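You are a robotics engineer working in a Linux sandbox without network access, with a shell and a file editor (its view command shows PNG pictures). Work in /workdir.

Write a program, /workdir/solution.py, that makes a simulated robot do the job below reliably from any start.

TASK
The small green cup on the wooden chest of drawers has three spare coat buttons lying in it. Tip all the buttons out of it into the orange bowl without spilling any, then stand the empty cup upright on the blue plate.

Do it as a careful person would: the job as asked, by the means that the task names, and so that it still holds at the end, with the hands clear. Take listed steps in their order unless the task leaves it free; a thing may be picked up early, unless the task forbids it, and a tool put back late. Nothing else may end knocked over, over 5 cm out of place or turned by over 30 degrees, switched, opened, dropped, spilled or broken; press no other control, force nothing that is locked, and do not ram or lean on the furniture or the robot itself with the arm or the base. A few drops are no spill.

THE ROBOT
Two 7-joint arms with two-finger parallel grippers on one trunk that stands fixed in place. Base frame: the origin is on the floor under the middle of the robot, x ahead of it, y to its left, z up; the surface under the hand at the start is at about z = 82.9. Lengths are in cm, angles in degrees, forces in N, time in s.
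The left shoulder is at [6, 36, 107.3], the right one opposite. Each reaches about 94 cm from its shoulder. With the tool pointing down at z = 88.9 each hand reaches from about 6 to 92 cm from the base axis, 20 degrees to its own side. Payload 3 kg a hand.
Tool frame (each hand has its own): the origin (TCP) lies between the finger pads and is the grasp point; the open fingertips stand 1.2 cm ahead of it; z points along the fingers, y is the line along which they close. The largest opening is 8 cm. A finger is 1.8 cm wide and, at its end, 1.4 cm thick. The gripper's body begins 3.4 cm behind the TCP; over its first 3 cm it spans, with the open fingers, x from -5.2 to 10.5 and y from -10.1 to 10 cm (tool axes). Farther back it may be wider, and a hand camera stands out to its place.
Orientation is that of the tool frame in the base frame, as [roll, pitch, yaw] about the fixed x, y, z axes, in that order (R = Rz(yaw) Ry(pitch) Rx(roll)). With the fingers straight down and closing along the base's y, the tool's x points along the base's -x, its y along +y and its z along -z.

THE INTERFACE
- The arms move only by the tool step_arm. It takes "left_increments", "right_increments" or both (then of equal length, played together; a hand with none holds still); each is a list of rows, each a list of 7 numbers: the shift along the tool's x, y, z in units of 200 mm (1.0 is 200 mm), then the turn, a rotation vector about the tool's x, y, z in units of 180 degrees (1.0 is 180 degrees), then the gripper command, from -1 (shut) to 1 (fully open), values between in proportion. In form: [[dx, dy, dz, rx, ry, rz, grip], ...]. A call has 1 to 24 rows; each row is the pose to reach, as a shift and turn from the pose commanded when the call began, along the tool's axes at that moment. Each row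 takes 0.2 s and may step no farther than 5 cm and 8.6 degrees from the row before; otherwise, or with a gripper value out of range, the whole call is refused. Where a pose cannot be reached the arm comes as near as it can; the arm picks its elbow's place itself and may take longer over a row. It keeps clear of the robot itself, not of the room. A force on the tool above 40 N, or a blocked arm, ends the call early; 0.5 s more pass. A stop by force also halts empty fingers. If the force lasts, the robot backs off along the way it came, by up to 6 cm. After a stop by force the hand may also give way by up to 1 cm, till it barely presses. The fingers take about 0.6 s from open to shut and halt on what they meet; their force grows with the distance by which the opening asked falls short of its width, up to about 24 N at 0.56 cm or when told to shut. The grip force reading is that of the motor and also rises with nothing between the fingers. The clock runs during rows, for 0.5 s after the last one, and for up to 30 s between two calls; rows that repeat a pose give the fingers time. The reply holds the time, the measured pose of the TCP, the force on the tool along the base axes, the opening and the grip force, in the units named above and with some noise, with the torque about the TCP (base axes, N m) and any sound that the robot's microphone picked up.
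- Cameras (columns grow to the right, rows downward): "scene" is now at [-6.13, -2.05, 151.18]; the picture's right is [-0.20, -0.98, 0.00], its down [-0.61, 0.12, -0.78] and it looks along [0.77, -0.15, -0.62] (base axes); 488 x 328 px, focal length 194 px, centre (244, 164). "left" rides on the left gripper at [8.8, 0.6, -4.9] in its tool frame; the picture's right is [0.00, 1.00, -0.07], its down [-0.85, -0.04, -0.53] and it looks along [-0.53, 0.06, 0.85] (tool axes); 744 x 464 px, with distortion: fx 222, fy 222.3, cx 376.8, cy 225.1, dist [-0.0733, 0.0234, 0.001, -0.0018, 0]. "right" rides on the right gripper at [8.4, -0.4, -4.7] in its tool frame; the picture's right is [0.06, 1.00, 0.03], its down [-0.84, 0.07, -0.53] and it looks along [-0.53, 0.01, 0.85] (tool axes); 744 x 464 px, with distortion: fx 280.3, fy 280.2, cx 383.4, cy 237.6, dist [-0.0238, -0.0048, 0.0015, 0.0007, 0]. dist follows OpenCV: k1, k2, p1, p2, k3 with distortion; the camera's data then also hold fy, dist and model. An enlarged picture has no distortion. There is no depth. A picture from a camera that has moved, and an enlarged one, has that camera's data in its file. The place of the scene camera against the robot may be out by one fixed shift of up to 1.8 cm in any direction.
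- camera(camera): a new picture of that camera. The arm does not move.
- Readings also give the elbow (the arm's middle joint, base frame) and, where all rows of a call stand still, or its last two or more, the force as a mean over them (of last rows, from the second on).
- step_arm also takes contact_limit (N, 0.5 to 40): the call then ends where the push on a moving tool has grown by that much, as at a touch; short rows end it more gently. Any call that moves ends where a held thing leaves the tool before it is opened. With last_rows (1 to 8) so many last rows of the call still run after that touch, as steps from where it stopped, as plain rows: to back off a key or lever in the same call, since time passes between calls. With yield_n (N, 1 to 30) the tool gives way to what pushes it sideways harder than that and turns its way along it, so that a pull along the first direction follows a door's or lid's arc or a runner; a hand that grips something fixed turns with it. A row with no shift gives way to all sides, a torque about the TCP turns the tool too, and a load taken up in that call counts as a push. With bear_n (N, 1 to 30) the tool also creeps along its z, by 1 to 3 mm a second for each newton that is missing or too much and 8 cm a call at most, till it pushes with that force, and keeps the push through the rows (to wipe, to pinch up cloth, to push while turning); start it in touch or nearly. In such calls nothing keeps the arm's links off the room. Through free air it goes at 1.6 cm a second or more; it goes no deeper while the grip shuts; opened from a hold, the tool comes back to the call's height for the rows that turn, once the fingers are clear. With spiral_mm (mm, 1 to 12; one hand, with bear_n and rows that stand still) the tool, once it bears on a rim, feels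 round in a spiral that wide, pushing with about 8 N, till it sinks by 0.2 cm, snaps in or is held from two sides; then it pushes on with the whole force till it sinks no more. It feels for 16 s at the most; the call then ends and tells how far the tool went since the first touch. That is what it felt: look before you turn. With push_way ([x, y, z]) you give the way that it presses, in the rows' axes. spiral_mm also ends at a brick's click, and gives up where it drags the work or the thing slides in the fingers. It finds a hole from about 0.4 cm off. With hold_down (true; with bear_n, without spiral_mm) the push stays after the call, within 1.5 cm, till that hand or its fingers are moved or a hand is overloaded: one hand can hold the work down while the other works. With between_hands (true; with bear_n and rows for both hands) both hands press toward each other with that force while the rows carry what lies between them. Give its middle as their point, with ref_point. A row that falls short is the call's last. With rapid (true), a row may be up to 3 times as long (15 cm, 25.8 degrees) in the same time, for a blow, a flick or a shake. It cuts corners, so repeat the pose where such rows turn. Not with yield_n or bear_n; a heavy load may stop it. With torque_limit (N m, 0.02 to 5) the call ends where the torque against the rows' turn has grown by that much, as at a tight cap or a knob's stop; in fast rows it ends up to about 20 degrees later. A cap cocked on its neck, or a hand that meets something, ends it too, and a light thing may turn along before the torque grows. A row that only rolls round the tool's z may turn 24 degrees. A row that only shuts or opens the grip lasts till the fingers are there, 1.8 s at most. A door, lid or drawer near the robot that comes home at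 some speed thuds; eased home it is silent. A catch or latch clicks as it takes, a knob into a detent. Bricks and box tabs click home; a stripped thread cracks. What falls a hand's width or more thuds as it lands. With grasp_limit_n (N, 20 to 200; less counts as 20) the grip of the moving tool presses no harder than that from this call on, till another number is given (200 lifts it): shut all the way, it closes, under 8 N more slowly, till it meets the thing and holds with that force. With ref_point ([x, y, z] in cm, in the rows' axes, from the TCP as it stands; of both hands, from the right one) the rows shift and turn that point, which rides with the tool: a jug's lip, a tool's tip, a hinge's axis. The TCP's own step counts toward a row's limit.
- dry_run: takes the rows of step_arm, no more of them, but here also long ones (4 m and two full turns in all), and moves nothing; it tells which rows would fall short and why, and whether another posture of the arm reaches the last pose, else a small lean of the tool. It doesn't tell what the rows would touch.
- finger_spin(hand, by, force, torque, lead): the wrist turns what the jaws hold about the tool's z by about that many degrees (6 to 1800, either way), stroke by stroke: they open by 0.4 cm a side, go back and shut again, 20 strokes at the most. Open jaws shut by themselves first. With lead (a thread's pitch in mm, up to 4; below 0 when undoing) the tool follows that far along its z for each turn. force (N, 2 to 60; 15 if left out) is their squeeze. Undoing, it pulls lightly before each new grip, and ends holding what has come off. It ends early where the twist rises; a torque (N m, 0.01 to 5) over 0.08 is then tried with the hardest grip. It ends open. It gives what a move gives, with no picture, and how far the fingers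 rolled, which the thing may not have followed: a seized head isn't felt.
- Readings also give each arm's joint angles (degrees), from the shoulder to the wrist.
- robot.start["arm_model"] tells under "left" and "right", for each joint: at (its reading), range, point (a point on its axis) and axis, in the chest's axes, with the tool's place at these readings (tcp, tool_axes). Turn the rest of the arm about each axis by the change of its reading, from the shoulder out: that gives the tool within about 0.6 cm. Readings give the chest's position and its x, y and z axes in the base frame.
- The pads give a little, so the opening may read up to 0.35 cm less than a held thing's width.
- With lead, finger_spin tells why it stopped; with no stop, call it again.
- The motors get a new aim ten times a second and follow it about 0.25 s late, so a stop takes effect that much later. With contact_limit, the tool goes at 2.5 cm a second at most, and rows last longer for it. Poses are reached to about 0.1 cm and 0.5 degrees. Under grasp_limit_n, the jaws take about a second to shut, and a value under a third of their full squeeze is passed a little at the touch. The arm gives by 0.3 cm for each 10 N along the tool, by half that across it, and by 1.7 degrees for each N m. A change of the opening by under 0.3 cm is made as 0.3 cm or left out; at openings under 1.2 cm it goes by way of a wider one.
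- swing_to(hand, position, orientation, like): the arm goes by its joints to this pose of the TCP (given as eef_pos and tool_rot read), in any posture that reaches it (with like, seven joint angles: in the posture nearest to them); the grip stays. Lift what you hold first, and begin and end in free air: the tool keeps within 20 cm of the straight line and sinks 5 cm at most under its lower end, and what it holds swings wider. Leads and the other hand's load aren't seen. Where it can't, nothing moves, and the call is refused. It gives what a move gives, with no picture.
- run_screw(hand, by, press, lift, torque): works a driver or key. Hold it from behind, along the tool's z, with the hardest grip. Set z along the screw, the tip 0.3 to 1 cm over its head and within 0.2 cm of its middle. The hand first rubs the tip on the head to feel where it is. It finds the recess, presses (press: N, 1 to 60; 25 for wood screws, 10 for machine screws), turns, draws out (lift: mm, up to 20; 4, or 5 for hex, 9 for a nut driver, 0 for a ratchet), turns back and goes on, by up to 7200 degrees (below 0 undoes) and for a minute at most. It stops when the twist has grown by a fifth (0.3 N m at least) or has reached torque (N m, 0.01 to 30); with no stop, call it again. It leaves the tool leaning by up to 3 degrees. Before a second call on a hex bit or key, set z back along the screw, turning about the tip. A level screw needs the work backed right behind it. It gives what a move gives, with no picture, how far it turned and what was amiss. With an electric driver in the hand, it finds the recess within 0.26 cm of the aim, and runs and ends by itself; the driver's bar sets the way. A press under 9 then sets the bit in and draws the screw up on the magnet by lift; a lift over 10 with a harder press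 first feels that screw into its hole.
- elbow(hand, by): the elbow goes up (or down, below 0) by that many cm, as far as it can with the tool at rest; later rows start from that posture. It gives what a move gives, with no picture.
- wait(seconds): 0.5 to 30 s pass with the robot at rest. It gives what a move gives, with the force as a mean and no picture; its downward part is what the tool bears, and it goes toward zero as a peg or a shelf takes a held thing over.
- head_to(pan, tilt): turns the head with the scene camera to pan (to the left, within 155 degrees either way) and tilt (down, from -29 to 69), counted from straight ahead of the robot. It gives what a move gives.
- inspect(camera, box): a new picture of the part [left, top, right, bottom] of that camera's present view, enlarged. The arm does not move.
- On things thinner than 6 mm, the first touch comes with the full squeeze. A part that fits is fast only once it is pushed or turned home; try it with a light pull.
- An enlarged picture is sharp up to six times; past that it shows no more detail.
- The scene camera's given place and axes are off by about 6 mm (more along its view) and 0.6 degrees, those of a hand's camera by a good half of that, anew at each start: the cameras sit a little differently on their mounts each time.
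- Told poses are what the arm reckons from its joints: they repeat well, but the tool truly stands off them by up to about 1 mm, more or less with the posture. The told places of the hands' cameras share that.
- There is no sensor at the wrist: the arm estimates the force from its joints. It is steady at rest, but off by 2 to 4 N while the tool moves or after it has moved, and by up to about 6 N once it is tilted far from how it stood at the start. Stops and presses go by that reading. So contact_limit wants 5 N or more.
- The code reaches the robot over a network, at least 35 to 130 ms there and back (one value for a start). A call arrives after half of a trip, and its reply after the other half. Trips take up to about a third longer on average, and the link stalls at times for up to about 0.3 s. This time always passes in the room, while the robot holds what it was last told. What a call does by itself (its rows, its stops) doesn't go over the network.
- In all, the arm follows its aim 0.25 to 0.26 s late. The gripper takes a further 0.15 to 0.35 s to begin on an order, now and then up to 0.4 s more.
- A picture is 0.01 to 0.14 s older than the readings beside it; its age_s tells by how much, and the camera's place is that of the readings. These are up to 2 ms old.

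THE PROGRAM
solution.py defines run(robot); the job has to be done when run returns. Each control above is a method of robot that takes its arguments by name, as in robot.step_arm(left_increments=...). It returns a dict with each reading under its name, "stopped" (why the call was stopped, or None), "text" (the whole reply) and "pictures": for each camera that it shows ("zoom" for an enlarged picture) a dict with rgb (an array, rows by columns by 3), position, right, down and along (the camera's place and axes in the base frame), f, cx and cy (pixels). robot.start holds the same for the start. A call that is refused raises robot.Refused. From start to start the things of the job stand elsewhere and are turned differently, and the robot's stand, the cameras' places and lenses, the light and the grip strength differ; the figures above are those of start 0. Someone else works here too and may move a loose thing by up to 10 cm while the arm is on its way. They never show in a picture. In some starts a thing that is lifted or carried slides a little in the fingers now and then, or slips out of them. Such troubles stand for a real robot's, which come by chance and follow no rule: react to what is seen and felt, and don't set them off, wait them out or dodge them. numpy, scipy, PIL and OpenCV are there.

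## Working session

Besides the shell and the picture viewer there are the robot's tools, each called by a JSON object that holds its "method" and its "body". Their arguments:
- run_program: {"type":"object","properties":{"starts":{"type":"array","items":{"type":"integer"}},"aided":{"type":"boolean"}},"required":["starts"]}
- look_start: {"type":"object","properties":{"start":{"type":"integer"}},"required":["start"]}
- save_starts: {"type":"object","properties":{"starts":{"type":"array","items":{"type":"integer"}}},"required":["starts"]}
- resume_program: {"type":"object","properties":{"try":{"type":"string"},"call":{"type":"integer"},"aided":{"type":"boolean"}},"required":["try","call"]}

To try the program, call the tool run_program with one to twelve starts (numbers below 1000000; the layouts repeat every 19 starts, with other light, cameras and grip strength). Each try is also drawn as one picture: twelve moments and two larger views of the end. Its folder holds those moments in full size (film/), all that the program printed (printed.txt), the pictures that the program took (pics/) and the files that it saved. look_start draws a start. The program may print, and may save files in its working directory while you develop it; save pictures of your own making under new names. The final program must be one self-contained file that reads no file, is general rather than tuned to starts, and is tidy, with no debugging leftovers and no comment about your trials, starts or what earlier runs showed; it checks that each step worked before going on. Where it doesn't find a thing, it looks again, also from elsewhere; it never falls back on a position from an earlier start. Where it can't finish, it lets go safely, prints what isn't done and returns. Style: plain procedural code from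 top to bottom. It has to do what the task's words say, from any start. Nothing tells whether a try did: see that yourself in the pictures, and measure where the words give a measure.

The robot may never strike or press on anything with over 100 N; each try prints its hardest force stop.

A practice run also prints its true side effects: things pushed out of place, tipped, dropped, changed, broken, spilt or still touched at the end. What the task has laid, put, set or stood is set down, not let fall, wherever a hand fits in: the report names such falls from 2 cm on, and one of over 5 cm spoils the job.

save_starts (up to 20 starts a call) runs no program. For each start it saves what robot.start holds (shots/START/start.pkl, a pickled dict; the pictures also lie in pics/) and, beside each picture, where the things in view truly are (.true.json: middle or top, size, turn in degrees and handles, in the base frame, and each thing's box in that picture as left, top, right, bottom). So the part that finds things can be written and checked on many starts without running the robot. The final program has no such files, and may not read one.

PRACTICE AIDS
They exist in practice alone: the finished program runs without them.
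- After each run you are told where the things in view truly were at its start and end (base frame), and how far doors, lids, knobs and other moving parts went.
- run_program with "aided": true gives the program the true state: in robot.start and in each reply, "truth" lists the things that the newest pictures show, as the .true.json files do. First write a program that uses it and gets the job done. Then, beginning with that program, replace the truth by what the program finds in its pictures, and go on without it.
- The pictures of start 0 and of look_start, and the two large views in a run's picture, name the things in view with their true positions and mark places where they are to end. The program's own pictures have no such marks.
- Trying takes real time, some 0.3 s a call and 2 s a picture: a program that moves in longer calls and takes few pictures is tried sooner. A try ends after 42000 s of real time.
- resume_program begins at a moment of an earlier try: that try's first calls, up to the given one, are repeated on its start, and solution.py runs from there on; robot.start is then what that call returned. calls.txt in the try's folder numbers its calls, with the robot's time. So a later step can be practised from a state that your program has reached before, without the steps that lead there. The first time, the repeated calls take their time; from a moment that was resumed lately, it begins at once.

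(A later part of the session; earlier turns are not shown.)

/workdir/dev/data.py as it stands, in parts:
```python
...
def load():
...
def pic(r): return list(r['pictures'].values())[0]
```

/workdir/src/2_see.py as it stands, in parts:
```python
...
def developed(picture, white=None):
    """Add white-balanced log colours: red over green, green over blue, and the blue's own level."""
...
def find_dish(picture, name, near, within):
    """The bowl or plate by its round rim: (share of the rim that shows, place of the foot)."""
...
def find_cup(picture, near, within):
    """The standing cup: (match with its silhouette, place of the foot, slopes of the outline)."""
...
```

```bash
cd /workdir && cat src/2_see.py
```

```text
# ---------------------------------------------------------------- pictures

def camera_axes(picture):
    return np.stack([picture["right"], picture["down"], picture["along"]], axis=1)


def lens_of(picture):
    matrix = [[picture["f"], 0, picture["cx"] - 0.5],
              [0, picture.get("fy", picture["f"]), picture["cy"] - 0.5], [0, 0, 1]]
    return np.array(matrix), np.array(picture.get("dist", np.zeros(5)), float)


def project(picture, points):
    matrix, (k1, k2, p1, p2, k3) = lens_of(picture)
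    local = (points - picture["position"]) @ camera_axes(picture)
    slope = local[..., :2] / np.maximum(local[..., 2:], 1e-3)
    x, y = np.moveaxis(np.clip(slope, -2, 2), -1, 0)
    rr = np.minimum(x * x + y * y, 3.5)
    skew = np.stack([2 * p1 * x * y + p2 * (rr + 2 * x * x), 2 * p2 * x * y + p1 * (rr + 2 * y * y)], -1)
    bent = slope * (1 + rr * (k1 + rr * (k2 + rr * k3)))[..., None] + skew
    return bent * matrix.diagonal()[:2] + matrix[:2, 2]


def sample(picture, image, points):
    """The image's values where these points appear, and whether they are in view."""
    u, v = np.moveaxis(np.round(project(picture, points)).astype(int), -1, 0)
    rows, columns = image.shape[:2]
    seen = (u >= 0) & (u < columns) & (v >= 0) & (v < rows)
    return image[np.clip(v, 0, rows - 1), np.clip(u, 0, columns - 1)], seen


def shows(picture, mask, points):
    return np.logical_and(*sample(picture, mask, points))


def on_level(picture, slopes, z):
    rays = np.c_[slopes, np.ones(len(slopes))] @ camera_axes(picture).T
    return picture["position"] + rays * (z - picture["position"][2]) / np.minimum(rays[:, 2:], -1e-3)


def developed(picture, white=None):
    """Add white-balanced log colours: red over green, green over blue, and the blue's own level."""
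    if white is None:
        pixels = picture["rgb"][::3, ::3].reshape(-1, 3).astype(float)
        pixels = pixels[pixels.max(axis=1) < 250]
        palest = pixels[pixels.min(axis=1) >= np.percentile(pixels.min(axis=1), 80)]
        white = np.median(unit(palest), axis=0) * np.sqrt(3)
    smooth = cv2.GaussianBlur(picture["rgb"].astype(np.float32), (0, 0), 0.8)
    r, g, b = np.moveaxis(np.log(smooth / white + 6), -1, 0)
    return dict(picture, white=white, red=r - g, yellow=g - b, light=b)


def take(job, camera):
    return dict(developed(job["robot"].camera(camera=camera)["pictures"][camera]), camera=camera)


def enlarge(job, picture, middle, radius):
    """An enlarged picture of a ball in the camera's present view; the same picture if that is no gain."""
    corners = middle + radius * np.stack(combinations(*[(-0.8, 0.8)] * 3), axis=1)
    pixels = np.clip(project(picture, corners), 0, picture["rgb"].shape[1::-1]).astype(int)
    low, high = pixels.min(axis=0), pixels.max(axis=0)
    if min(high - low) < 12 or high[1] - low[1] > 0.6 * len(picture["rgb"]):
        return picture
    reply = job["robot"].inspect(camera=picture["camera"], box=low.tolist() + high.tolist())
    return dict(developed(reply["pictures"]["zoom"], picture["white"]), camera=picture["camera"])


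# ---------------------------------------------------------------- finding the things

def find_dish(picture, name, near, within):
    """The bowl or plate by its round rim: (share of the rim that shows, place of the foot)."""
    radius, height = ROUGH_SIZE[name]
    warmth = picture["red"] + picture["yellow"]
    if name == "plate":
        inside, outside = warmth < -0.3, warmth > -0.3
    else:
        inside = (abs(warmth) < 0.4) & (picture["light"] > np.percentile(picture["light"], 15) + 0.3)
        orange = np.exp(picture["light"]) * np.expm1(warmth) * (picture["red"] > 0.1)
        outside = ndimage.maximum_filter((warmth > 0.45) & (orange > 12), 3)
    steps = np.arange(-within, within, 0.3)
    pad = int(radius / 0.3) + 4
    steps = np.r_[steps[0] + 0.3 * np.arange(-pad, 0), steps, steps[-1] + 0.3 * np.arange(1, pad + 1)]
    grid = near + np.stack(np.meshgrid(steps, steps, [height], indexing="ij"), axis=-1)[:, :, 0]
    inside, outside = shows(picture, inside, grid), shows(picture, outside, grid)

    def shifted(mask, by):
        i, j = pad + np.round(by[:2] / 0.3).astype(int)
        return mask[i:i - 2 * pad, j:j - 2 * pad]

    share = np.mean([shifted(inside, (radius - 1.5) * way) & shifted(inside, (radius - 0.7) * way)
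                     & (shifted(outside, (radius + 0.2) * way) | shifted(outside, (radius + 0.6) * way))
                     for way in circle(1.0, 48)], axis=0)
    peak = np.unravel_index(ndimage.gaussian_filter(share, 1.0).argmax(), share.shape)
    return share[peak], grid[pad:, pad:][peak] - height * UP


def cup_rings(scale):
    radius, height = ROUGH_SIZE["cup"]
    return scale * np.concatenate([circle(radius - 0.3), circle(radius) + 0.3 * UP,
                                   circle(radius) + height * UP])


def green_outlines(picture):
    green = picture["yellow"] - 2 * abs(picture["red"] + 0.03)
    for level in (0.15, 0.3, 0.45, 0.6):
        mask = cv2.morphologyEx((green > level).astype(np.uint8), cv2.MORPH_CLOSE, np.ones((3, 3)))
        for contour in cv2.findContours(mask, cv2.RETR_LIST, cv2.CHAIN_APPROX_NONE)[0]:
            if cv2.contourArea(contour, oriented=True) < -60:
                yield contour[:, 0]


def slopes_of(picture, outline):
    """Ray slopes of an outline, without the stretches along the picture's border."""
    inner = ((outline > 1) & (outline < np.array(picture["rgb"].shape[1::-1]) - 2)).all(axis=1)
    pixels = outline[inner][::1 + len(outline) // 250] if inner.any() else outline
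    return cv2.undistortPoints(pixels[:, None].astype(float), *lens_of(picture))[:, 0]


def overlap(picture, outline, points):
    """How well an outline matches the silhouette of these points, from 0 to 1."""
    seen, model = np.zeros((2,) + picture["red"].shape, np.uint8)
    cv2.fillPoly(seen, [outline], 1)
    pixels = np.clip(project(picture, points), -3000, 3000).round().astype(np.int32)
    cv2.fillConvexPoly(model, cv2.convexHull(pixels), 1)
    return (seen & model).sum() / (seen | model).sum()


def misfit(picture, slopes, points, mount=np.zeros(6)):
    """How far rays pass outside the silhouette of these points, given an error of the camera's mount."""
    local = (points - picture["position"]) @ camera_axes(picture) - mount[:3]
    local = local @ Rotation.from_rotvec(mount[3:], degrees=True).as_matrix()
    edges = ConvexHull(local[:, :2] / np.maximum(local[:, 2:], 1.0)).equations
    return (slopes @ edges[:, :2].T + edges[:, 2]).max(axis=1) * local[:, 2].mean()


def softened(errors, scale):
    """Residuals that weigh like a few measurements and give little weight to the handle or glints."""
    return np.sign(errors) * np.sqrt(np.log1p((errors / scale) ** 2) * 20 / len(errors))


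def find_cup(picture, near, within):
    """The standing cup: (match with its silhouette, place of the foot, slopes of the outline)."""
    radius, height = ROUGH_SIZE["cup"]
    rings, best = cup_rings(1.0), (0.0, near, None)
    for outline in green_outlines(picture):
        slopes = slopes_of(picture, outline)
        foot = on_level(picture, slopes.mean(axis=0, keepdims=True), near[2] + height / 2)[0]
        size = cv2.contourArea(cv2.convexHull(slopes.astype(np.float32)))
        size *= dot(foot - picture["position"], picture["along"]) ** 2 / (np.pi * radius ** 2)
        if norm((foot - near)[:2]) > within + 5 or not 0.5 < size < 8:
            continue
        place = least_squares(lambda xy: misfit(picture, slopes, rings + [*xy, near[2]]),
                              foot[:2], loss="cauchy", f_scale=0.3, max_nfev=15).x
        foot = np.array([*place, near[2]])
        match = overlap(picture, outline, rings + foot)
        if match > best[0] and norm(foot - near) < within:
            best = (match, foot, slopes)
    return best


def fit_cup(views, foot, doubt):
    """Foot and scale of the standing cup from all its outlines; the cameras may sit slightly off."""
    spread = np.r_[5, 5, doubt, 0.02, np.tile([0.2, 0.2, 0.3, 0.25, 0.25, 0.25], 2)]
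    guess = np.r_[foot, 1.0, np.zeros(12)]

    def residuals(x, softness):
        value = guess + x * spread
        mounts = {"left": value[4:10], "right": value[10:]}
        points = cup_rings(value[3]) + value[:3]
        return np.concatenate([softened(misfit(picture, slopes, points, mounts[picture["camera"]]), softness)
                               for picture, slopes in views] + [x])

    x = np.zeros(len(guess))
    for softness in (0.3, 0.08):
        x = least_squares(residuals, x, args=(softness,), max_nfev=25).x
    value = guess + x * spread
    return value[:3], value[3]


def fit_held_cup(picture, tool, hold, scale):
    """The hold as the hand's camera sees it now: the cup may have slid or swung between the pads."""
    def changed(x):
        return compose(hold, (np.array([x[0], 0.0, x[1]]), turned(0.0, 15 * x[2])))

    def points(x):
        foot, axes = compose(tool, inverse(changed(x)))
        return foot + cup_rings(scale) @ axes.T + 0.3 * x[3] * tool[1][:, 1]

    x = np.zeros(4)
    outline = max(green_outlines(picture), key=lambda o: overlap(picture, o, points(x)), default=None)
    if outline is None:
        return hold
    slopes = slopes_of(picture, outline)
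    for softness in (0.5, 0.1):
        x = least_squares(lambda v: np.r_[softened(misfit(picture, slopes, points(v)), softness), v], x).x
    DBG("held fit", x, overlap(picture, outline, points(x)))
    return changed(x) if overlap(picture, outline, points(x)) > 0.7 else hold


def count_buttons(picture, bowl):
    """Lay button-sized discs over whatever is dark or coloured on the bowl's white floor."""
    steps = np.arange(-6, 6.01, 0.1)
    grid = np.stack(np.meshgrid(steps, steps, [1.2], indexing="ij"), axis=-1)[:, :, 0]
    radius, height = ROUGH_SIZE["bowl"]
    rays = picture["position"] - bowl - grid
    through_rim = grid + rays * (height - 1.2) / rays[..., 2:]
    colours, seen = sample(picture, np.dstack([picture[k] for k in ("red", "yellow", "light")]), bowl + grid)
    floor = seen & (norm(through_rim[..., :2], axis=-1) < radius - 1) & (norm(grid[..., :2], axis=-1) < 5)
    if not floor.any():
        return 0
    change = colours - np.median(colours[floor], axis=0)
    marked = floor & ((norm(change[..., :2], axis=-1) > 0.2) | (change[..., 2] < -0.55))
    marked = ndimage.binary_opening(marked, iterations=2).astype(np.float32)
    disc = (norm(grid[48:-48, 48:-48, :2], axis=-1) < BUTTON_RADIUS).astype(np.float32)
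    fits = cv2.filter2D(marked, -1, disc / disc.sum()) > 0.75
    count = 0
    while True:
        gain = cv2.filter2D(marked, -1, disc / disc.sum()) * fits
        if gain.max() < 0.12:
            return count
        count += 1
        marked[norm(grid - grid.reshape(-1, 3)[gain.argmax()], axis=-1) < BUTTON_RADIUS + 0.15] = 0


# ---------------------------------------------------------------- the map of the chest's top

def remember_view(job, picture):
    """Keep a hand camera's picture with masks of what looks like the top's wood and what is black."""
    around = np.concatenate([job[name] + circle(ROUGH_SIZE[name][0] + gap)
                             for name in ROUGH_SIZE for gap in (2, 4, 6)])
    colours = np.dstack([picture[k] for k in ("red", "yellow", "light")])
    values, seen = sample(picture, colours, around)
    values = values[seen & (values[:, 0] > 0.15)]
    if len(values) < 30:
        return
    red, yellow, light = usual = np.median(values, axis=0)
    brighter = (colours - usual).sum(axis=-1)
    reddish = picture["red"] > 0.5 * red
    wood = reddish & (picture["light"] < light + 0.6) & (picture["yellow"] < yellow + 0.4) & (brighter > -1)
    wood = cv2.erode(cv2.medianBlur(wood.astype(np.uint8), 3), np.ones((3, 3))) > 0
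    job["views"].append(dict(picture, wood=wood, black=~reddish & (brighter < 0.1)))


def any_view_shows(job, kind, points):
    return np.any([shows(view, view[kind], points) for view in job["views"]], axis=0)


def cells(rows, columns):
    return np.stack(np.meshgrid(np.arange(rows), np.arange(columns), [0.0], indexing="ij"), -1)[:, :, 0]


def largest_patch(mask):
    labels, count = ndimage.label(mask)
    if count == 0:
        raise RuntimeError("the top of the chest is not in view")
    return labels == np.bincount(labels[mask]).argmax()


def find_back_edge(job):
    """The frame of a 1 cm grid on the top whose row 80 lies along the back edge, by the wall."""
    middle = np.append(np.mean([job[name][:2] for name in ROUGH_SIZE], axis=0), job["top"])
    points = middle + cells(121, 121) - [60, 60, 0]
    wood = largest_patch(ndimage.binary_opening(any_view_shows(job, "wood", points), np.ones((3, 3))))
    rim = points[wood & ~ndimage.binary_erosion(wood)] - middle
    yaws = yaw_of(middle) + np.arange(-70, 70, 0.5)
    depths = rim[norm(rim, axis=1) < 55] @ heading(yaws).T
    farthest = np.percentile(depths, 98, axis=0)
    best = (depths > farthest - 1.2).sum(axis=0).argmax()
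    axes = turned(yaws[best])
    return middle + axes @ [farthest[best] - 80, -90, 0], axes


def map_room(job):
    """Space is free where a camera looks through it onto bare wood; the rest may hold something."""
    origin, axes = find_back_edge(job)
    points = origin + cells(81, 181) @ axes.T
    wood = any_view_shows(job, "wood", points)
    job["footprints"] += [(job["cup"], 4.5), (job["cup"] + 5 * heading(job["handle"]), 2.8),
                          (job["bowl"], 8.5), (job["plate"], 11.5)]
    known = np.any([norm((points - foot)[..., :2], axis=-1) < r for foot, r in job["footprints"]], axis=0)
    across = largest_patch((wood | known)[45:78].mean(axis=0) > 0.25)
    overhead = [v for v in job["views"] if dot(v["position"] - origin, axes[:, 0]) > 35] or job["views"]
    wooden, seen = np.moveaxis([sample(v, v["wood"], points[:, across]) for v in overhead], 1, 0)
    solid = ((wooden | known[:, across]) & seen).sum(axis=(0, 2)) > 0.45 * seen.sum(axis=(0, 2))
    solid[60:] = True
    top = ndimage.binary_erosion(np.outer(largest_patch(solid), across))
    top[79:] = False
    covered = top & ~wood & ~known
    free = any_view_shows(job, "wood", points[covered][:, None] + np.arange(33)[:, None] * UP)
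    free[:, 30:] = True
    heights = np.zeros(top.shape)
    heights[covered] = (free[:, :-2] & free[:, 1:-1] & free[:, 2:]).argmax(axis=1)
    heights[-1, 0] = 1
    black = ndimage.binary_closing(covered & any_view_shows(job, "black", points), np.ones((3, 3)))
    depth = ndimage.distance_transform_edt(black)
    job["room"] = {"origin": origin, "axes": axes, "heights": heights,
                   "distance": ndimage.distance_transform_edt(np.arange(45) >= heights[..., None]) - 0.7,
                   "spots": points[::3, ::3][ndimage.distance_transform_edt(top)[::3, ::3] > 7],
                   "lamp": points.reshape(-1, 3)[depth.argmax()] if depth.max() > 6.5 else None}
```

```bash
cd /workdir && cat src/3_plan.py; cat dev/data.py dev/mont.py dev/plan_test.py dev/head.py dev/dbg.py
```

```text
# ---------------------------------------------------------------- planning

def cup_balls(scale):
    """Balls round the cup in its own frame; the last seven are the handle."""
    body = [(*(point + z * UP), 0.8) for z in (0.7, 3.25, 5.8) for point in circle(2.4, 10)]
    handle = [(x, 0, 3.7 + z, 0.55) for x, z in zip((4.2, 5.3, 6.1, 6.45, 6.1, 5.3, 4.2),
                                                   (1.65, 1.55, 0.9, 0, -0.9, -1.55, -1.65))]
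    return scale * np.array(body + handle)


def hold_for(job, yaw, lean):
    """The pads on either side of the cup's axis, as deep as the palm allows; yaw counts from the handle."""
    radius, height = job["scale"] * np.array(ROUGH_SIZE["cup"])
    slant = np.radians(np.abs(lean))
    depth = np.minimum(2.2, (3.25 - radius * np.sin(slant)) / np.cos(slant))
    rotation = leaning(yaw, lean)
    return (height - depth)[..., None] * UP - 0.5 * rotation[..., 2], rotation


def handle_cost(job, hand, holds):
    """The cost of the hand's coming close to the cup's handle in these holds."""
    balls, handle = job[hand]["balls"], cup_balls(job["scale"])[-7:]
    middles = holds[0][:, None] + balls[:, :3] @ holds[1].transpose(0, 2, 1)
    gaps = norm(middles[:, :, None] - handle[:, :3], axis=-1) - balls[:, 3:] - handle[:, 3]
    return shortfall(gaps.min(axis=(1, 2)), 0.7, 1.5)


def distance_to_things(job, points, columns):
    """Distance to the mapped things, the wall, the dishes and more columns (foot, radius, from, to)."""
    room = job["room"]
    local = np.moveaxis((points - room["origin"]) @ room["axes"], -1, 0)
    distance = ndimage.map_coordinates(room["distance"], local, order=1, mode="nearest")
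    distance = np.minimum(distance, 78.5 - local[0])
    columns = columns + [(job["bowl"], 7.1, -9, 6.1), (job["plate"], 9.6, -9, 2.2)]
    if room["lamp"] is not None:
        columns += [(room["lamp"], 7, 0, 40), (room["lamp"], 16.5, 38, 70)]
    for foot, radius, low, high in columns:
        aside = np.hypot(points[..., 0] - foot[0], points[..., 1] - foot[1]) - radius
        beyond = abs(local[2] - (low + high) / 2) - (high - low) / 2
        outside = np.hypot(np.maximum(aside, 0), np.maximum(beyond, 0))
        distance = np.minimum(distance, outside + np.minimum(np.maximum(aside, beyond), 0))
    return distance


def shortfall(value, least, ample):
    """0 where a margin is ample, rising to 4 at the least that will do, and 100 or more below that."""
    lack = np.maximum(ample - value, 0) / (ample - least)
    return np.where(lack > 1, 100 * lack, 4 * lack ** 2)


def strain(job, hand, poses, hold=None, standing_cup=False):
    """How awkward tool poses are for the arm and how near to things; 100 or more where they won't do."""
    arm = job[hand]
    stance = posture(arm, poses)
    joints = stance["joints"]
    play = np.minimum(joints - arm["range"][:, 0], arm["range"][:, 1] - joints).min(axis=-1)
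    cost = shortfall(stance["slack"], 1.0, 2.5) + shortfall(play, 6, 22) + shortfall(joints[..., 5], 16, 36)
    able = cost < 100
    balls = arm["balls"]
    if hold is not None:
        cup = cup_balls(job["scale"])
        balls = np.r_[balls, np.c_[(cup[:, :3] - hold[0]) @ hold[1], cup[:, 3]]]
    back, aside, thick = np.array([(0, 0, 6.8), (0, 8, 6.8), (8, 8.5, 6), (16, 5, 6.5), (25, 0, 8)]).T
    wrist, fore, bulge = (stance[k][able][:, None] for k in ("wrist", "fore", "bulge"))
    middles = np.concatenate([poses[0][able][:, None] + balls[:, :3] @ poses[1][able].transpose(0, 2, 1),
                              wrist - back[:, None] * fore + aside[:, None] * bulge], axis=1)
    radii = np.r_[balls[:, 3], thick]
    columns = [(rest_place(job, OTHER[hand]) - [8, 0, 0], 17, 32, 75)]
    if standing_cup:
        rim = job["cup"][2] - job["top"] + 6.5
        columns += [(job["cup"], 3.2, -9, rim), (job["cup"] + 5.3 * heading(job["handle"]), 1.7, -9, rim)]
    gaps = np.minimum(distance_to_things(job, middles, columns) - radii,
                      2.5 * (middles[..., 2] - job["top"] - radii))
    cost[able] += shortfall(gaps.min(axis=1), 0.6, 2.5)
    return np.where(able, cost, 1000 + cost)


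def rest_place(job, hand):
    return np.array([46.0, -40.0 * INWARD[hand], job["top"] + 40])


def joint_travel(job, hand, poses, origin):
    return abs(posture(job[hand], poses)["joints"] - posture(job[hand], origin)["joints"]).sum(axis=-1)


def find_route(job, hand, start, goal, hold=None):
    """(cost, paths) up, across and down. A held cup stays low and, where it can, upright."""
    arm, best = job[hand], (np.inf, None)
    hump = np.sin(np.linspace(0, np.pi, 40))[:, None]
    for level in job["top"] + np.array([0, 11, 14, 17, 21, 26, 33, 40]):
        a, b = (raised(end, max(level - end[0][2], 0)) for end in (start, goal))
        crossings = [(0.0, pose_at(arm, np.linspace(posture(arm, a)["joints"], posture(arm, b)["joints"], 40)))]
        for long_way, bend in zip(*combinations((0, 1), (0, -8, 8, -16))):
            places, rotations = line(a, b, 40, long_way)
            places = places + bend * hump * job["room"]["axes"][:, 0]
            crossings.append((1.5 * long_way + 0.04 * abs(bend), (places, rotations)))
        rise, fall = line(start, a), line(b, goal)
        paths = [[rise, crossing, fall] for _, crossing in crossings]
        poses = tuple(np.array([np.concatenate([leg[k] for leg in path]) for path in paths]) for k in (0, 1))
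        costs = strain(job, hand, poses, hold, standing_cup=hold is None)
        leaving = np.minimum.accumulate(np.diff(costs, axis=1, prepend=np.inf) <= 1e-6, axis=1)
        leaving[:, -1] = False
        costs = np.where(leaving, 0, costs).max(axis=1) + [extra for extra, _ in crossings]
        costs += (0.01 if hold is None else 0.1) * (poses[0][..., 2].max(axis=1) - max(start[0][2], goal[0][2]))
        if hold is not None:
            tilts = tilt_of(poses, hold)
            costs += shortfall(np.maximum(tilts[:, 0], tilts[:, -1]) - tilts.max(axis=1), -25, 0)
        if costs.min() < best[0]:
            best = (costs.min(), paths[costs.argmin()])
    return best


def choose(job, hand, start, goals, costs, hold=None):
    """Of the cheapest goals, the best one with its route: (cost, index, paths)."""
    best = (np.inf, None, None)
    costs = costs + 0.004 * joint_travel(job, hand, goals, start)
    for index in np.argsort(costs)[:8]:
        if costs[index] > min(best[0] - 0.7, 100):
            break
        cost, paths = find_route(job, hand, start, part(goals, index), hold)
        if cost + costs[index] < min(best[0], 100):
            best = (cost + costs[index], index, paths)
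    return best


def tilt_of(poses, hold):
    return np.degrees(np.arccos(np.clip(poses[1][..., 2, :] @ hold[1][2], -1, 1)))


def pour_options(job, hand, hold, final_tilt):
    """(costs, paths) that turn the cup from upright to final_tilt with its lip low over the bowl."""
    radius, height = job["scale"] * np.array(ROUGH_SIZE["cup"])
    mouth, axis = (height * UP - hold[0]) @ hold[1], hold[1][2]
    lean = np.degrees(np.arctan2(-axis[0], -axis[2]))
    homeward = unit((job[hand]["shoulder"] - job["bowl"]) * FLAT)

    def over_bowl(rotations, lead, rise, pull):
        up = rotations @ axis
        share = np.clip(np.degrees(np.arccos(np.clip(up[..., 2:], -1, 1))) / 80, 0, 1)
        lip = rotations @ mouth + share * radius * unit(up[..., 2:] * up - UP)
        place = job["bowl"] - lip * FLAT - share * lead[..., None] * unit(up * FLAT)
        return place + (ROUGH_SIZE["bowl"][1] + rise[..., None]) * UP + (1 - share ** 2) * pull[..., None] * homeward

    # The buttons fly on a little, so the lip is best held that lead short of the bowl's middle.
    yaw, roll, lead, rise = combinations(np.arange(0, 360, 7.5), (-12, 0, 12), (2.0, 1.2, 0.4, -0.4, -1.2),
                                         (6.5, 7.2, 8, 9, 10.5))
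    ends = leaning(yaw, lean - final_tilt) @ turned(roll)
    extra = 0.8 * (2.0 - lead) ** 2 + 1.5 * (rise - 6.5) + 0.03 * abs(roll)
    costs = extra + strain(job, hand, (over_bowl(ends, lead, rise, 0 * lead), ends), hold)
    each_yaw = np.argsort(costs.reshape(48, -1), axis=1)[:, :6] + np.arange(48)[:, None] * (len(costs) // 48)
    likely = sorted(each_yaw.ravel(), key=costs.__getitem__)[:48]
    end, first_yaw, pull = combinations(likely, YAWS, (0.0, 7.0))
    firsts = leaning(first_yaw, lean)
    turns = Rotation.from_matrix(ends[end] @ firsts.transpose(0, 2, 1)).as_rotvec()
    extra = extra[end] + 0.05 * pull + 0.5 * norm(turns, axis=1)
    chosen = np.arange(len(end))
    for count, keep in ((4, 160), (25, 40)):
        steps = turns[chosen, None] * np.linspace(0, 1, count)[:, None]
        rotations = Rotation.from_rotvec(steps.reshape(-1, 3)).as_matrix().reshape(-1, count, 3, 3)
        rotations = rotations @ firsts[chosen, None]
        paths = over_bowl(rotations, lead[end[chosen], None], rise[end[chosen], None], pull[chosen, None]), rotations
        costs = extra[chosen] + strain(job, hand, paths, hold).max(axis=1)
        order = np.argsort(costs)[:keep]
        chosen = chosen[order]
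    return costs[order], part(paths, order)


def plate_stands(job):
    """Poses of the cup in the plate's well, and their costs."""
    shifts = np.r_[[np.zeros(3)], circle(1.0, 6)]
    index, yaw = combinations(np.arange(len(shifts)), YAWS)
    return (job["plate"] + shifts[index] + PLATE_FLOOR * UP, turned(yaw)), 1.5 * norm(shifts[index], axis=1)


def free_stands(job, taker=None, leans=LEANS, next_pose=None):
    """Poses of the cup on free spots of the top, and what it costs the taker to go on from each."""
    spots = job["room"]["spots"]
    spots = spots[distance_to_things(job, spots, []) > 6]
    index, yaw = combinations(np.arange(len(spots)), YAWS)
    stands = spots[index], turned(yaw)
    crowding = shortfall(distance_to_things(job, stands[0] + 6 * heading(yaw) + 2 * UP, []), 2, 4)
    if taker is None:
        return stands, crowding
    options = []
    for lean in leans:
        grasps = compose(stands, hold_for(job, 0.0, np.array(lean)))
        costs = strain(job, taker, grasps) + 0.006 * joint_travel(job, taker, grasps, next_pose)
        handle = handle_cost(job, taker, hold_for(job, YAWS, np.full(len(YAWS), lean)))
        options += [np.roll(costs.reshape(len(spots), -1), -k, axis=1).ravel() + handle[k]
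                    for k in range(len(YAWS))]
    return stands, crowding + np.min(options, axis=0)


def choose_stand(job, hand, hold, start, stands, costs):
    """Where to set the held cup down: (cost, the cup's pose there, paths to just above it)."""
    usable = np.argsort(costs)[:1500]
    stands, costs = part(stands, usable), costs[usable]
    goals = compose(stands, hold)
    costs = costs + strain(job, hand, goals) + 0.02 * norm(goals[0] - start[0], axis=1)
    cost, index, paths = choose(job, hand, start, raised(goals, 4), costs, hold)
    return cost, None if index is None else part(stands, index), paths


def handover_stands(job):
    """Free spots, with the cost of doing the rest of the job from each with the better hand."""
    stands, costs = free_stands(job)
    options = [costs + 1000]
    for hand in INWARD:
        for lean in (0, 35, 45) if job["poured"] else (POUR_LEAN,):
            hold = hold_for(job, 0.0, np.array(lean))
            cost, pose = plate_cost(job, hand, hold)
            if not job["poured"]:
                pours, paths = pour_options(job, hand, hold, job["tilt"])
                cost, pose = pours[0] + min(cost, 2 * EXTRA_PICK), part(paths, (0, 0))
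            if cost < 100:
                options.append(cost + free_stands(job, hand, (lean,), pose)[1])
    return stands, np.min(options, axis=0) + EXTRA_PICK


def plate_cost(job, hand, hold):
    """The least strain with which this hold stands the cup on the plate, and the tool's pose then."""
    stands, costs = plate_stands(job)
    poses = compose(stands, hold)
    costs = costs + strain(job, hand, poses)
    return costs.min(), part(poses, costs.argmin())


def plan_pick(job):
    """How to take the cup: (hand, hold, whether that grasp serves for the next step of the job)."""
    cup = job["cup"], turned(job["handle"])
    yaw, lean = combinations(np.arange(0, 360, 7.5), LEANS)
    holds = hold_for(job, yaw, lean)
    grasps = compose(cup, holds)
    handover = handover_stands(job)
    plans = []
    for hand in INWARD:
        costs = handle_cost(job, hand, holds) + 1.5 * np.maximum(
            strain(job, hand, grasps), strain(job, hand, raised(grasps, HOVER)))
        order = [i for i in np.argsort(costs) if costs[i] < 100]
        for i in [i for slant in LEANS for i in [i for i in order if lean[i] == slant][:4:3]]:
            hold, start = part(holds, i), raised(part(grasps, i), 3)
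            if job["poured"]:
                cost = choose_stand(job, hand, hold, start, *plate_stands(job))[0]
                plans.append((costs[i] + cost, hand, i, True))
            elif lean[i] == POUR_LEAN:
                pours, paths = pour_options(job, hand, hold, job["tilt"])
                cost = choose(job, hand, start, part(paths, np.s_[:, 0]), pours, hold)[0]
                cost += min(plate_cost(job, hand, hold)[0], 2 * EXTRA_PICK)
                plans.append((costs[i] + cost, hand, i, True))
            if costs[i] + handover[1].min() < min(plans, default=[100])[0]:
                plans.append((costs[i] + choose_stand(job, hand, hold, start, *handover)[0], hand, i, False))
    cost, hand, i, direct = min(plans, default=(np.inf, None, None, None))
    if cost >= 100:
        raise RuntimeError("no clear way to take the cup and go on with it")
    DBG("plan", hand, "yaw", yaw[i], "lean", lean[i], "direct", direct, "cost", cost)
    return hand, part(holds, i), direct


import pickle,glob,re,numpy as np
def load():
    D={}
    for f in sorted(glob.glob('/workdir/runs/00[678]_start*/survey.pkl')):
        n=int(re.search(r'start(\d+)',f).group(1)); o=pickle.load(open(f,'rb')); T={}
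        for r in o.values():
            for t in r['truth']: T[t['name']]=t
        c=T['cup']; a=np.radians(c['yaw']); z0=c['foot_top_z'][0]
        o['T']=T; o['z0']=z0; o['hand']=list(o['cup']['pictures'])[0]
        o['true']={'cup':np.array([*T['coat button']['centre'][:2],z0]),'bowl':np.array([*T['muesli bowl']['centre'][:2],z0]),'plate':np.array([*T['side plate']['centre'][:2],z0])}
        D[n]=o
    return dict(sorted(D.items()))
def pic(r): return list(r['pictures'].values())[0]
import cv2,numpy as np
def mont(ims,cols,w=496,h=309,path='/workdir/pics/a.png',labels=None):
    ims=[cv2.resize(np.ascontiguousarray(i),(w,h),interpolation=cv2.INTER_AREA) for i in ims]
    if labels:
        for i,l in zip(ims,labels): cv2.putText(i,str(l),(4,16),0,0.55,(255,255,0),1,cv2.LINE_AA)
    while len(ims)%cols: ims.append(np.zeros_like(ims[0]))
    cv2.imwrite(path,np.vstack([np.hstack(ims[k:k+cols]) for k in range(0,len(ims),cols)])[...,::-1])
import sys,time
from data import *
exec(''.join(open('/workdir/src/'+f).read() for f in ['1_head.py','2_see.py','3_plan.py'])+open('/workdir/dev/dbg.py').read())
def mk(o):
    job={h:read_arm(o['start'],h) for h in INWARD}; job.update(o['true']); job.update(top=o['z0'],handle=np.array(o['T']['cup']['yaw']),scale=1.0,views=[],footprints=[],poured=False,tilt=142)
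    for p in [o['start']['pictures'][h] for h in INWARD]+[pic(o['muesli bowl']),pic(o['cup'])]: remember_view(job,developed(p))
    map_room(job); return job
def sim(job):
    for leg in range(4):
        t=time.time(); hand,hold,direct=plan_pick(job); g=compose((job['cup'],turned(job['handle'])),hold); pose=raised(g,3)
        J=lambda p:posture(job[hand],p)['joints'][[1,3,4,5,6]].round().astype(int)
        S1=lambda p,h=None:strain(job,hand,(p[0][None],p[1][None]),h)[0]
        DBG('     t',time.time()-t,'grasp strain',S1(g),J(g))
        if direct and not job['poured']:
            t=time.time(); c,paths=pour_options(job,hand,hold,job['tilt']); cost,i,route=choose(job,hand,pose,part(paths,np.s_[:,0]),c,hold); P=part(paths,i)
            cup=compose(part(P,-1),inverse(hold)); up=cup[1][:,2]; lip=cup[0]+6.5*up+3.1*unit(up[2]*up-UP)-job['bowl']
            DBG('     pour',cost,c[i],'strain',strain(job,hand,P,hold).max(),'lead',-lip@unit(up*FLAT),'lipz',lip[2],J(part(P,0)),J(part(P,-1)),'carry z',route[1][0][:,2].max()-job['top'],'t',time.time()-t)
            job['poured']=True; pose=part(P,0)
        cost=np.inf
        if job['poured']: cost,st,route=choose_stand(job,hand,hold,pose,*plate_stands(job))
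        if cost<100: DBG('     plate',cost,J(compose(st,hold))); return leg+1
        cost,st,route=choose_stand(job,hand,hold,pose,*handover_stands(job)); DBG('     stage',cost,st[0][:2],J(compose(st,hold)),'carry z',route[1][0][:,2].max()-job['top'])
        job['cup']=st[0]; job['handle']=yaw_of(st[1][:,0])
if __name__=='__main__':
    D=load()
    for n in map(int,sys.argv[1:]):
        print('==',n)
        try: sim(mk(D[n]))
        except RuntimeError as e: print('FAIL',e)
import numpy as np, pickle, time
from scipy.spatial.transform import Rotation as Rot
S={}
def pose(hand):
    r=S['r']; return np.array(r[hand+'_eef_pos']), Rot.from_euler('xyz',r[hand+'_tool_rot'],degrees=True).as_matrix()
def go(robot,hand,p,R,grip=1,step=3.,turn=7.,**kw):
    while True:
        p0,R0=pose(hand)
        d=R0.T@(np.array(p)-p0); w=Rot.from_matrix(R0.T@R).as_rotvec(degrees=True)
        n=int(max(1,np.ceil(np.linalg.norm(d)/step),np.ceil(np.linalg.norm(w)/turn)))
        rows=[[*(d*k/n/20),*(w*k/n/180),grip] for k in range(1,min(n,24)+1)]
        S['r']=r=robot.step_arm(**{hand+'_increments':[[float(x) for x in a] for a in rows]},**kw)
        if n<=24 or r['stopped']: return r
def frame(z,x):
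    z=np.array(z,float);z/=np.linalg.norm(z);x=np.array(x,float);x-=z*(x@z);x/=np.linalg.norm(x)
    return np.stack([x,np.cross(z,x),z],1)
def proj(c,P):
    d=np.array(P)-c['position'];z=d@c['along'];return c['cx']+c['f']*(d@c['right'])/z,c['cy']+c['f']*(d@c['down'])/z
import time as _t
np.set_printoptions(precision=2,suppress=True,linewidth=200)
def DBG(*a): print(*[round(float(x),2) if isinstance(x,(float,np.floating)) else x for x in a])
```

View /workdir/start0/pics/000_scene.png

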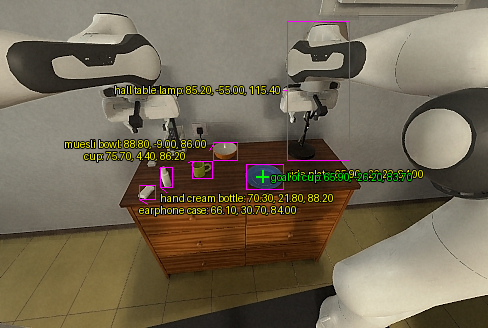

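```bash
cd /workdir && cat solution.py && ls runs && cd dev && python -c "
from data import *
D=load()
for n,o in D.items():
    s=o['start']
    print(n,o['hand'],{k:v[:2].round(1).tolist() for k,v in o['true'].items()},round(o['z0'],1),'yaw',o['T']['cup']['yaw'],'L',s['left_eef_pos'],'R',s['right_eef_pos'],s['head pan, tilt'])
print(D[0].keys()); print(D[0]['T'].keys())
"
```

```text
import numpy as np, pickle, time
from scipy.spatial.transform import Rotation as Rot
S={}
def pose(hand):
    r=S['r']; return np.array(r[hand+'_eef_pos']), Rot.from_euler('xyz',r[hand+'_tool_rot'],degrees=True).as_matrix()
def go(robot,hand,p,R,grip=1,step=3.,turn=7.,**kw):
    while True:
        p0,R0=pose(hand)
        d=R0.T@(np.array(p)-p0); w=Rot.from_matrix(R0.T@R).as_rotvec(degrees=True)
        n=int(max(1,np.ceil(np.linalg.norm(d)/step),np.ceil(np.linalg.norm(w)/turn)))
        rows=[[*(d*k/n/20),*(w*k/n/180),grip] for k in range(1,min(n,24)+1)]
        S['r']=r=robot.step_arm(**{hand+'_increments':[[float(x) for x in a] for a in rows]},**kw)
        if n<=24 or r['stopped']: return r
def frame(z,x):
    z=np.array(z,float);z/=np.linalg.norm(z);x=np.array(x,float);x-=z*(x@z);x/=np.linalg.norm(x)
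    return np.stack([x,np.cross(z,x),z],1)
def proj(c,P):
    d=np.array(P)-c['position'];z=d@c['along'];return c['cx']+c['f']*(d@c['right'])/z,c['cy']+c['f']*(d@c['down'])/z
SIDE={'left':-1,'right':1}
UP=np.array([0,0,1.])
def unit(v): return v/np.maximum(np.linalg.norm(v,axis=-1,keepdims=True),1e-9)
def dot(a,b): return np.sum(a*b,axis=-1)
def angle_about(axis,a,b): return np.degrees(np.arctan2(dot(np.cross(a,b),axis),dot(a,b)))
def read_arm(start,hand):
    m=start['arm_model'][hand]; pts=np.array(m['point']); n=np.linalg.norm
    upper,fore=n(pts[3]-pts[1]),n(pts[4]-pts[3]); crank=n(pts[3]-pts[2])
    return dict(side=SIDE[hand],shoulder=pts[0]+start['chest position'],upper=upper,fore=fore,upper_skew=np.arcsin(crank/upper),fore_skew=np.arcsin(crank/fore),
        offset=n(np.cross(pts[6]-pts[5],m['axis'][6])),length=abs(dot(np.array(m['tcp'])-pts[5],np.array(m['axis'][6]))),range=np.array(m['range']))
def posture(arm,p,R):
    z=R[...,2]; flange=p-arm['length']*z-arm['shoulder']; a,b=arm['upper'],arm['fore']
    wrist=flange-arm['offset']*unit(flange)*0.5
    for _ in range(14):
        span=np.linalg.norm(wrist,axis=-1); d=np.clip(span,15,a+b-0.3); out=unit(wrist*[1,1,0])
        rise=np.arcsin(wrist[...,2]/span)
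        pitch=rise-np.arccos((b*b+d*d-a*a)/(2*b*d))-arm['fore_skew']
        fore=np.cos(pitch)[...,None]*out+np.sin(pitch)[...,None]*UP
        hinge=unit(np.cross(flange-wrist+b*fore,z))
        aim=flange-arm['offset']*np.cross(z,hinge)
        miss=np.linalg.norm(aim-wrist,axis=-1)
        wrist=wrist+0.6*(aim-wrist)
    lift=np.degrees(rise+np.arccos((a*a+d*d-b*b)/(2*a*d))+arm['upper_skew']); s=arm['side']
    q=np.stack([s*np.degrees(np.arctan2(out[...,1],out[...,0])),90-lift,0*lift,lift-np.degrees(pitch),s*angle_about(fore,np.cross(UP,out),hinge),angle_about(hinge,fore,z),s*angle_about(z,hinge,R[...,1])],-1)
    return dict(q=q,span=span,miss=miss,wrist=wrist+arm['shoulder'],fore=fore,hinge=hinge)
def spin(axis,deg,v):
    t=np.radians(deg)[...,None]; return np.cos(t)*v+np.sin(t)*np.cross(axis,v)
def tool_pose(arm,q):
    s=arm['side']; out=spin(UP,s*q[...,0],np.array([1.,0,0])); across=np.cross(UP,out)
    fore=spin(across,q[...,1]+q[...,3],UP)
    wrist=arm['shoulder']+arm['upper']*spin(across,q[...,1]+np.degrees(arm['upper_skew']),UP)+arm['fore']*spin(across,q[...,1]+q[...,3]-np.degrees(arm['fore_skew']),UP)
    hinge=spin(fore,s*q[...,4],across); z=spin(hinge,q[...,5],fore); y=spin(z,s*q[...,6],hinge)
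    return wrist+arm['offset']*np.cross(z,hinge)+arm['length']*z,np.stack([np.cross(y,z),y,z],-1)
import cv2
def follow(robot,hand,P,Rs):
    for k in range(0,len(P),24):
        p0,R0=pose(hand)
        rows=[[*(R0.T@(p-p0)/20),*(Rot.from_matrix(R0.T@R).as_rotvec()/np.pi),1.] for p,R in zip(P[k:k+24],Rs[k:k+24])]
        S['r']=robot.step_arm(**{hand+'_increments':np.array(rows).tolist()})
def pix(c,P):
    d=np.array(P)-c['position']; v=np.array([[d@c['right'],d@c['down'],d@c['along']]])
    K=np.array([[c['f'],0,c['cx']],[0,c.get('fy',c['f']),c['cy']],[0,0,1]])
    return cv2.projectPoints(v,np.zeros(3),np.zeros(3),K,np.array(c.get('dist',np.zeros(5))))[0][0,0],v[0,2]
def run(robot):
    S['r']=robot.start; out={'start':robot.start}
    T={t['name']:t for t in robot.start['truth']}
    z0=T['cup']['foot_top_z'][0]
    hand='left' if T['cup']['centre'][1]>0 else 'right'
    arm=read_arm(robot.start,hand); p0,R0=pose(hand); c=robot.start['pictures'][hand]; lens=R0.T@(c['position']-p0)
    other='right' if hand=='left' else 'left'
    go(robot,other,[46,-36*SIDE[other],z0+40],pose(other)[1]); out['park']=robot.camera(camera=other)
    for name in ['muesli bowl','cup']:
        tgt=np.array([*T[name]['centre'][:2],z0+42]); back=unit((arm['shoulder']-tgt)*[1,1,0])
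        yaw,k=[a.ravel() for a in np.meshgrid(np.arange(0,360,15.),np.arange(0,41,2.))]
        R=Rot.from_euler('yz',np.c_[yaw*0+212,yaw],degrees=True).as_matrix(); p=tgt+k[:,None]*back-R@lens
        o=posture(arm,p,R); q=o['q']; q0=posture(arm,*pose(hand))['q']
        ok=(o['span']<70)&(q[:,5]>25)&(q>arm['range'][:,0]+15).all(1)&(q<arm['range'][:,1]-15).all(1)
        i=np.argmin(np.where(ok,k+0.02*abs(q-q0).sum(1),1e9))
        P,Rs=tool_pose(arm,q0+np.linspace(0,1,400)[:,None]*(q[i]-q0)); r=Rot.from_matrix(Rs)
        s=np.r_[0,np.cumsum(np.maximum(np.linalg.norm(np.diff(P,axis=0),axis=1)/3,np.degrees((r[:-1].inv()*r[1:]).magnitude())/7))]
        j=np.minimum(np.searchsorted(s,np.linspace(0,s[-1],int(s[-1])+2)[1:]),399)
        follow(robot,hand,P[j],Rs[j])
        if hand=='right': print(name,k[i],'low',(P[:,2].min()-z0).round(1),q[i].round(0),S['r'][hand+'_joint angles'])
        r=out[name]=robot.camera(camera=hand); c=r['pictures'][hand]
        for n,rad in [('cup',7),('muesli bowl',10)]:
            (u,v),d=pix(c,T[n]['centre']); h=rad*c['f']/d
            box=np.clip([u-1.6*h,v-h,u+1.6*h,v+h],0,[744,464,744,464])
            out[name+'/'+n]=robot.inspect(camera=hand,box=[int(b) for b in box])
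    pickle.dump(out,open('survey.pkl','wb'))
002_start2
003_start0
004_start0
005_start1
006_start10
006_start2
006_start5
007_start0
007_start1
007_start21
007_start24
007_start3
007_start4
007_start6
007_start7
007_start8
007_start9
008_start11
008_start12
008_start13
008_start14
008_start15
008_start16
008_start17
008_start18
0 left {'cup': [75.5, 6.3], 'bowl': [88.8, -9.0], 'plate': [65.9, -26.2]} 82.9 yaw -82.0 L [55.34, 17.01, 121.61] R [57.44, -37.22, 119.46] [-11.3, 38.4]
1 left {'cup': [63.9, 17.0], 'bowl': [65.1, -1.2], 'plate': [86.7, -25.1]} 83.5 yaw -23.0 L [62.71, 29.55, 118.88] R [45.53, -27.15, 121.98] [1.8, 45.0]
2 right {'cup': [73.4, -30.3], 'bowl': [73.8, -53.2], 'plate': [53.0, -67.0]} 82.0 yaw 140.0 L [54.18, -0.35, 122.35] R [36.74, -52.44, 120.1] [-43.4, 37.1]
3 left {'cup': [82.2, 11.5], 'bowl': [80.7, -1.6], 'plate': [86.2, -23.1]} 81.6 yaw 86.0 L [65.1, 25.63, 120.39] R [58.97, -23.77, 121.79] [-10.0, 27.7]
4 left {'cup': [81.6, 10.5], 'bowl': [67.5, 3.4], 'plate': [78.6, -28.2]} 82.5 yaw 69.0 L [64.76, 23.39, 119.75] R [47.72, -25.44, 119.25] [-8.2, 45.1]
5 left {'cup': [66.4, 13.3], 'bowl': [54.2, -5.1], 'plate': [87.2, -12.0]} 82.0 yaw -3.0 L [53.46, 16.29, 116.46] R [60.09, -33.65, 123.31] [-9.6, 49.0]
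6 left {'cup': [79.8, 6.3], 'bowl': [62.4, -23.1], 'plate': [86.7, -30.0]} 83.1 yaw 22.0 L [55.41, 7.99, 123.7] R [48.43, -34.1, 123.77] [-13.4, 44.1]
7 left {'cup': [77.1, 30.0], 'bowl': [67.4, 3.2], 'plate': [81.1, -17.7]} 82.7 yaw -101.0 L [62.56, 24.75, 126.32] R [56.91, -14.21, 127.19] [14.0, 43.9]
8 left {'cup': [80.9, 20.1], 'bowl': [64.2, 8.2], 'plate': [85.3, -19.3]} 81.6 yaw -173.0 L [61.06, 27.1, 117.03] R [56.21, -16.23, 117.14] [-12.4, 41.0]
9 left {'cup': [89.1, 23.3], 'bowl': [63.1, 16.2], 'plate': [69.3, -11.3]} 83.2 yaw -38.0 L [48.57, 29.76, 127.13] R [66.91, -19.71, 120.15] [4.0, 35.0]
10 left {'cup': [74.1, 18.7], 'bowl': [61.5, 0.3], 'plate': [78.0, -23.9]} 83.2 yaw -128.0 L [52.69, 24.6, 118.26] R [57.68, -28.29, 125.18] [3.3, 40.9]
11 left {'cup': [68.6, 13.0], 'bowl': [92.7, -3.9], 'plate': [70.6, -30.3]} 82.2 yaw 79.0 L [55.74, 13.87, 126.72] R [57.37, -24.86, 122.63] [-7.1, 28.6]
12 left {'cup': [76.5, 2.4], 'bowl': [91.6, -17.2], 'plate': [61.8, -24.7]} 82.0 yaw 106.0 L [60.55, 16.85, 124.16] R [52.7, -35.11, 124.82] [-20.8, 33.5]
13 left {'cup': [79.4, 32.8], 'bowl': [70.7, 3.3], 'plate': [84.2, -18.2]} 82.3 yaw -34.0 L [62.57, 30.16, 123.12] R [62.62, -24.08, 124.35] [-8.4, 46.8]
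14 left {'cup': [68.0, 14.6], 'bowl': [87.6, -5.5], 'plate': [70.1, -22.6]} 81.7 yaw 80.0 L [54.89, 17.95, 125.52] R [47.77, -25.91, 121.06] [-4.3, 41.6]
15 left {'cup': [79.5, 18.8], 'bowl': [77.8, 6.0], 'plate': [89.6, -20.0]} 82.3 yaw 20.0 L [59.26, 28.41, 125.53] R [50.02, -23.83, 124.78] [-11.6, 36.9]
16 left {'cup': [86.7, 34.3], 'bowl': [78.1, 11.1], 'plate': [87.0, -24.6]} 82.0 yaw 117.0 L [58.03, 32.52, 126.71] R [60.06, -22.17, 119.59] [-3.9, 34.1]
17 left {'cup': [74.4, 29.9], 'bowl': [72.5, 7.3], 'plate': [72.9, -15.9]} 81.8 yaw 168.0 L [54.63, 25.23, 123.79] R [60.41, -17.28, 119.28] [0.7, 49.1]
18 left {'cup': [75.4, 17.8], 'bowl': [84.2, 3.1], 'plate': [77.4, -22.8]} 82.8 yaw 103.0 L [53.05, 17.55, 122.6] R [48.9, -24.82, 127.53] [0.2, 41.0]
21 right {'cup': [73.4, -30.3], 'bowl': [73.8, -53.2], 'plate': [53.0, -67.0]} 82.0 yaw 140.0 L [40.54, -6.78, 127.04] R [44.62, -47.79, 120.82] [-34.9, 41.5]
24 left {'cup': [66.4, 13.3], 'bowl': [54.2, -5.1], 'plate': [87.2, -12.1]} 82.0 yaw -3.0 L [57.76, 26.68, 125.28] R [61.99, -26.23, 118.91] [15.7, 48.5]
dict_keys(['start', 'park', 'muesli bowl', 'muesli bowl/cup', 'muesli bowl/muesli bowl', 'cup', 'cup/cup', 'cup/muesli bowl', 'T', 'z0', 'hand', 'true'])
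dict_keys(['cup', 'muesli bowl', 'side plate', 'hall table lamp', 'hand cream bottle', 'earphone case', 'coat button', 'phone charger plug', 'cordless phone', 'phone charger cord', 'phone charger'])
```

```bash
cd /workdir/dev && cat > load.py <<'E'
import sys,time,os
from data import *
from mont import mont
exec(''.join(open('/workdir/src/'+f).read() for f in sorted(os.listdir('/workdir/src')) if f.endswith('.py'))+open('/workdir/dev/dbg.py').read())
E
cat > t4.py <<'E'
from load import *
D=load()
for n,o in D.items():
    out=[]
    for key,p in [('S',o['start']['pictures']['scene']),('L',o['start']['pictures']['left']),('R',o['start']['pictures']['right']),('P',pic(o['park'])),('B',pic(o['muesli bowl'])),('C',pic(o['cup']))]:
        p=developed(p); near=np.array([75,-10,o['z0']]); s=key
        for name in ['cup','bowl','plate']:
            t=time.time()
            r=find_cup(p,near,80) if name=='cup' else find_dish(p,name,near,80)
            s+=' %.2f/%.1f'%(r[0],norm(r[1]-o['true'][name]))
        out.append(s)
    print(n,' | '.join(out),round(time.time()-t,2))
E
python t4.py
```

```text
0 S 0.89/1.4 0.71/1.2 1.00/1.9 | L 0.86/45.9 0.88/0.8 1.00/1.3 | R 0.88/1.1 0.85/1.0 1.00/0.7 | P 0.84/1.0 0.71/0.9 1.00/0.9 | B 0.86/0.4 1.00/0.2 0.81/0.6 | C 0.85/0.4 1.00/0.5 1.00/0.7 0.07
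1 S 0.90/1.4 1.00/1.2 0.85/2.6 | L 0.92/0.2 1.00/0.4 0.96/1.6 | R 0.86/0.7 1.00/0.3 1.00/0.3 | P 0.84/0.6 0.98/0.3 1.00/0.2 | B 0.82/0.1 0.96/0.2 1.00/0.5 | C 0.83/0.1 1.00/0.2 0.54/0.9 0.07Traceback (most recent call last):
  File "/workdir/dev/t4.py", line 5, in <module>
    for key,p in [('S',o['start']['pictures']['scene']),('L',o['start']['pictures']['left']),('R',o['start']['pictures']['right']),('P',pic(o['park'])),('B',pic(o['muesli bowl'])),('C',pic(o['cup']))]:
                                                                                                                                            ~^^^^^^^^
KeyError: 'park'
```

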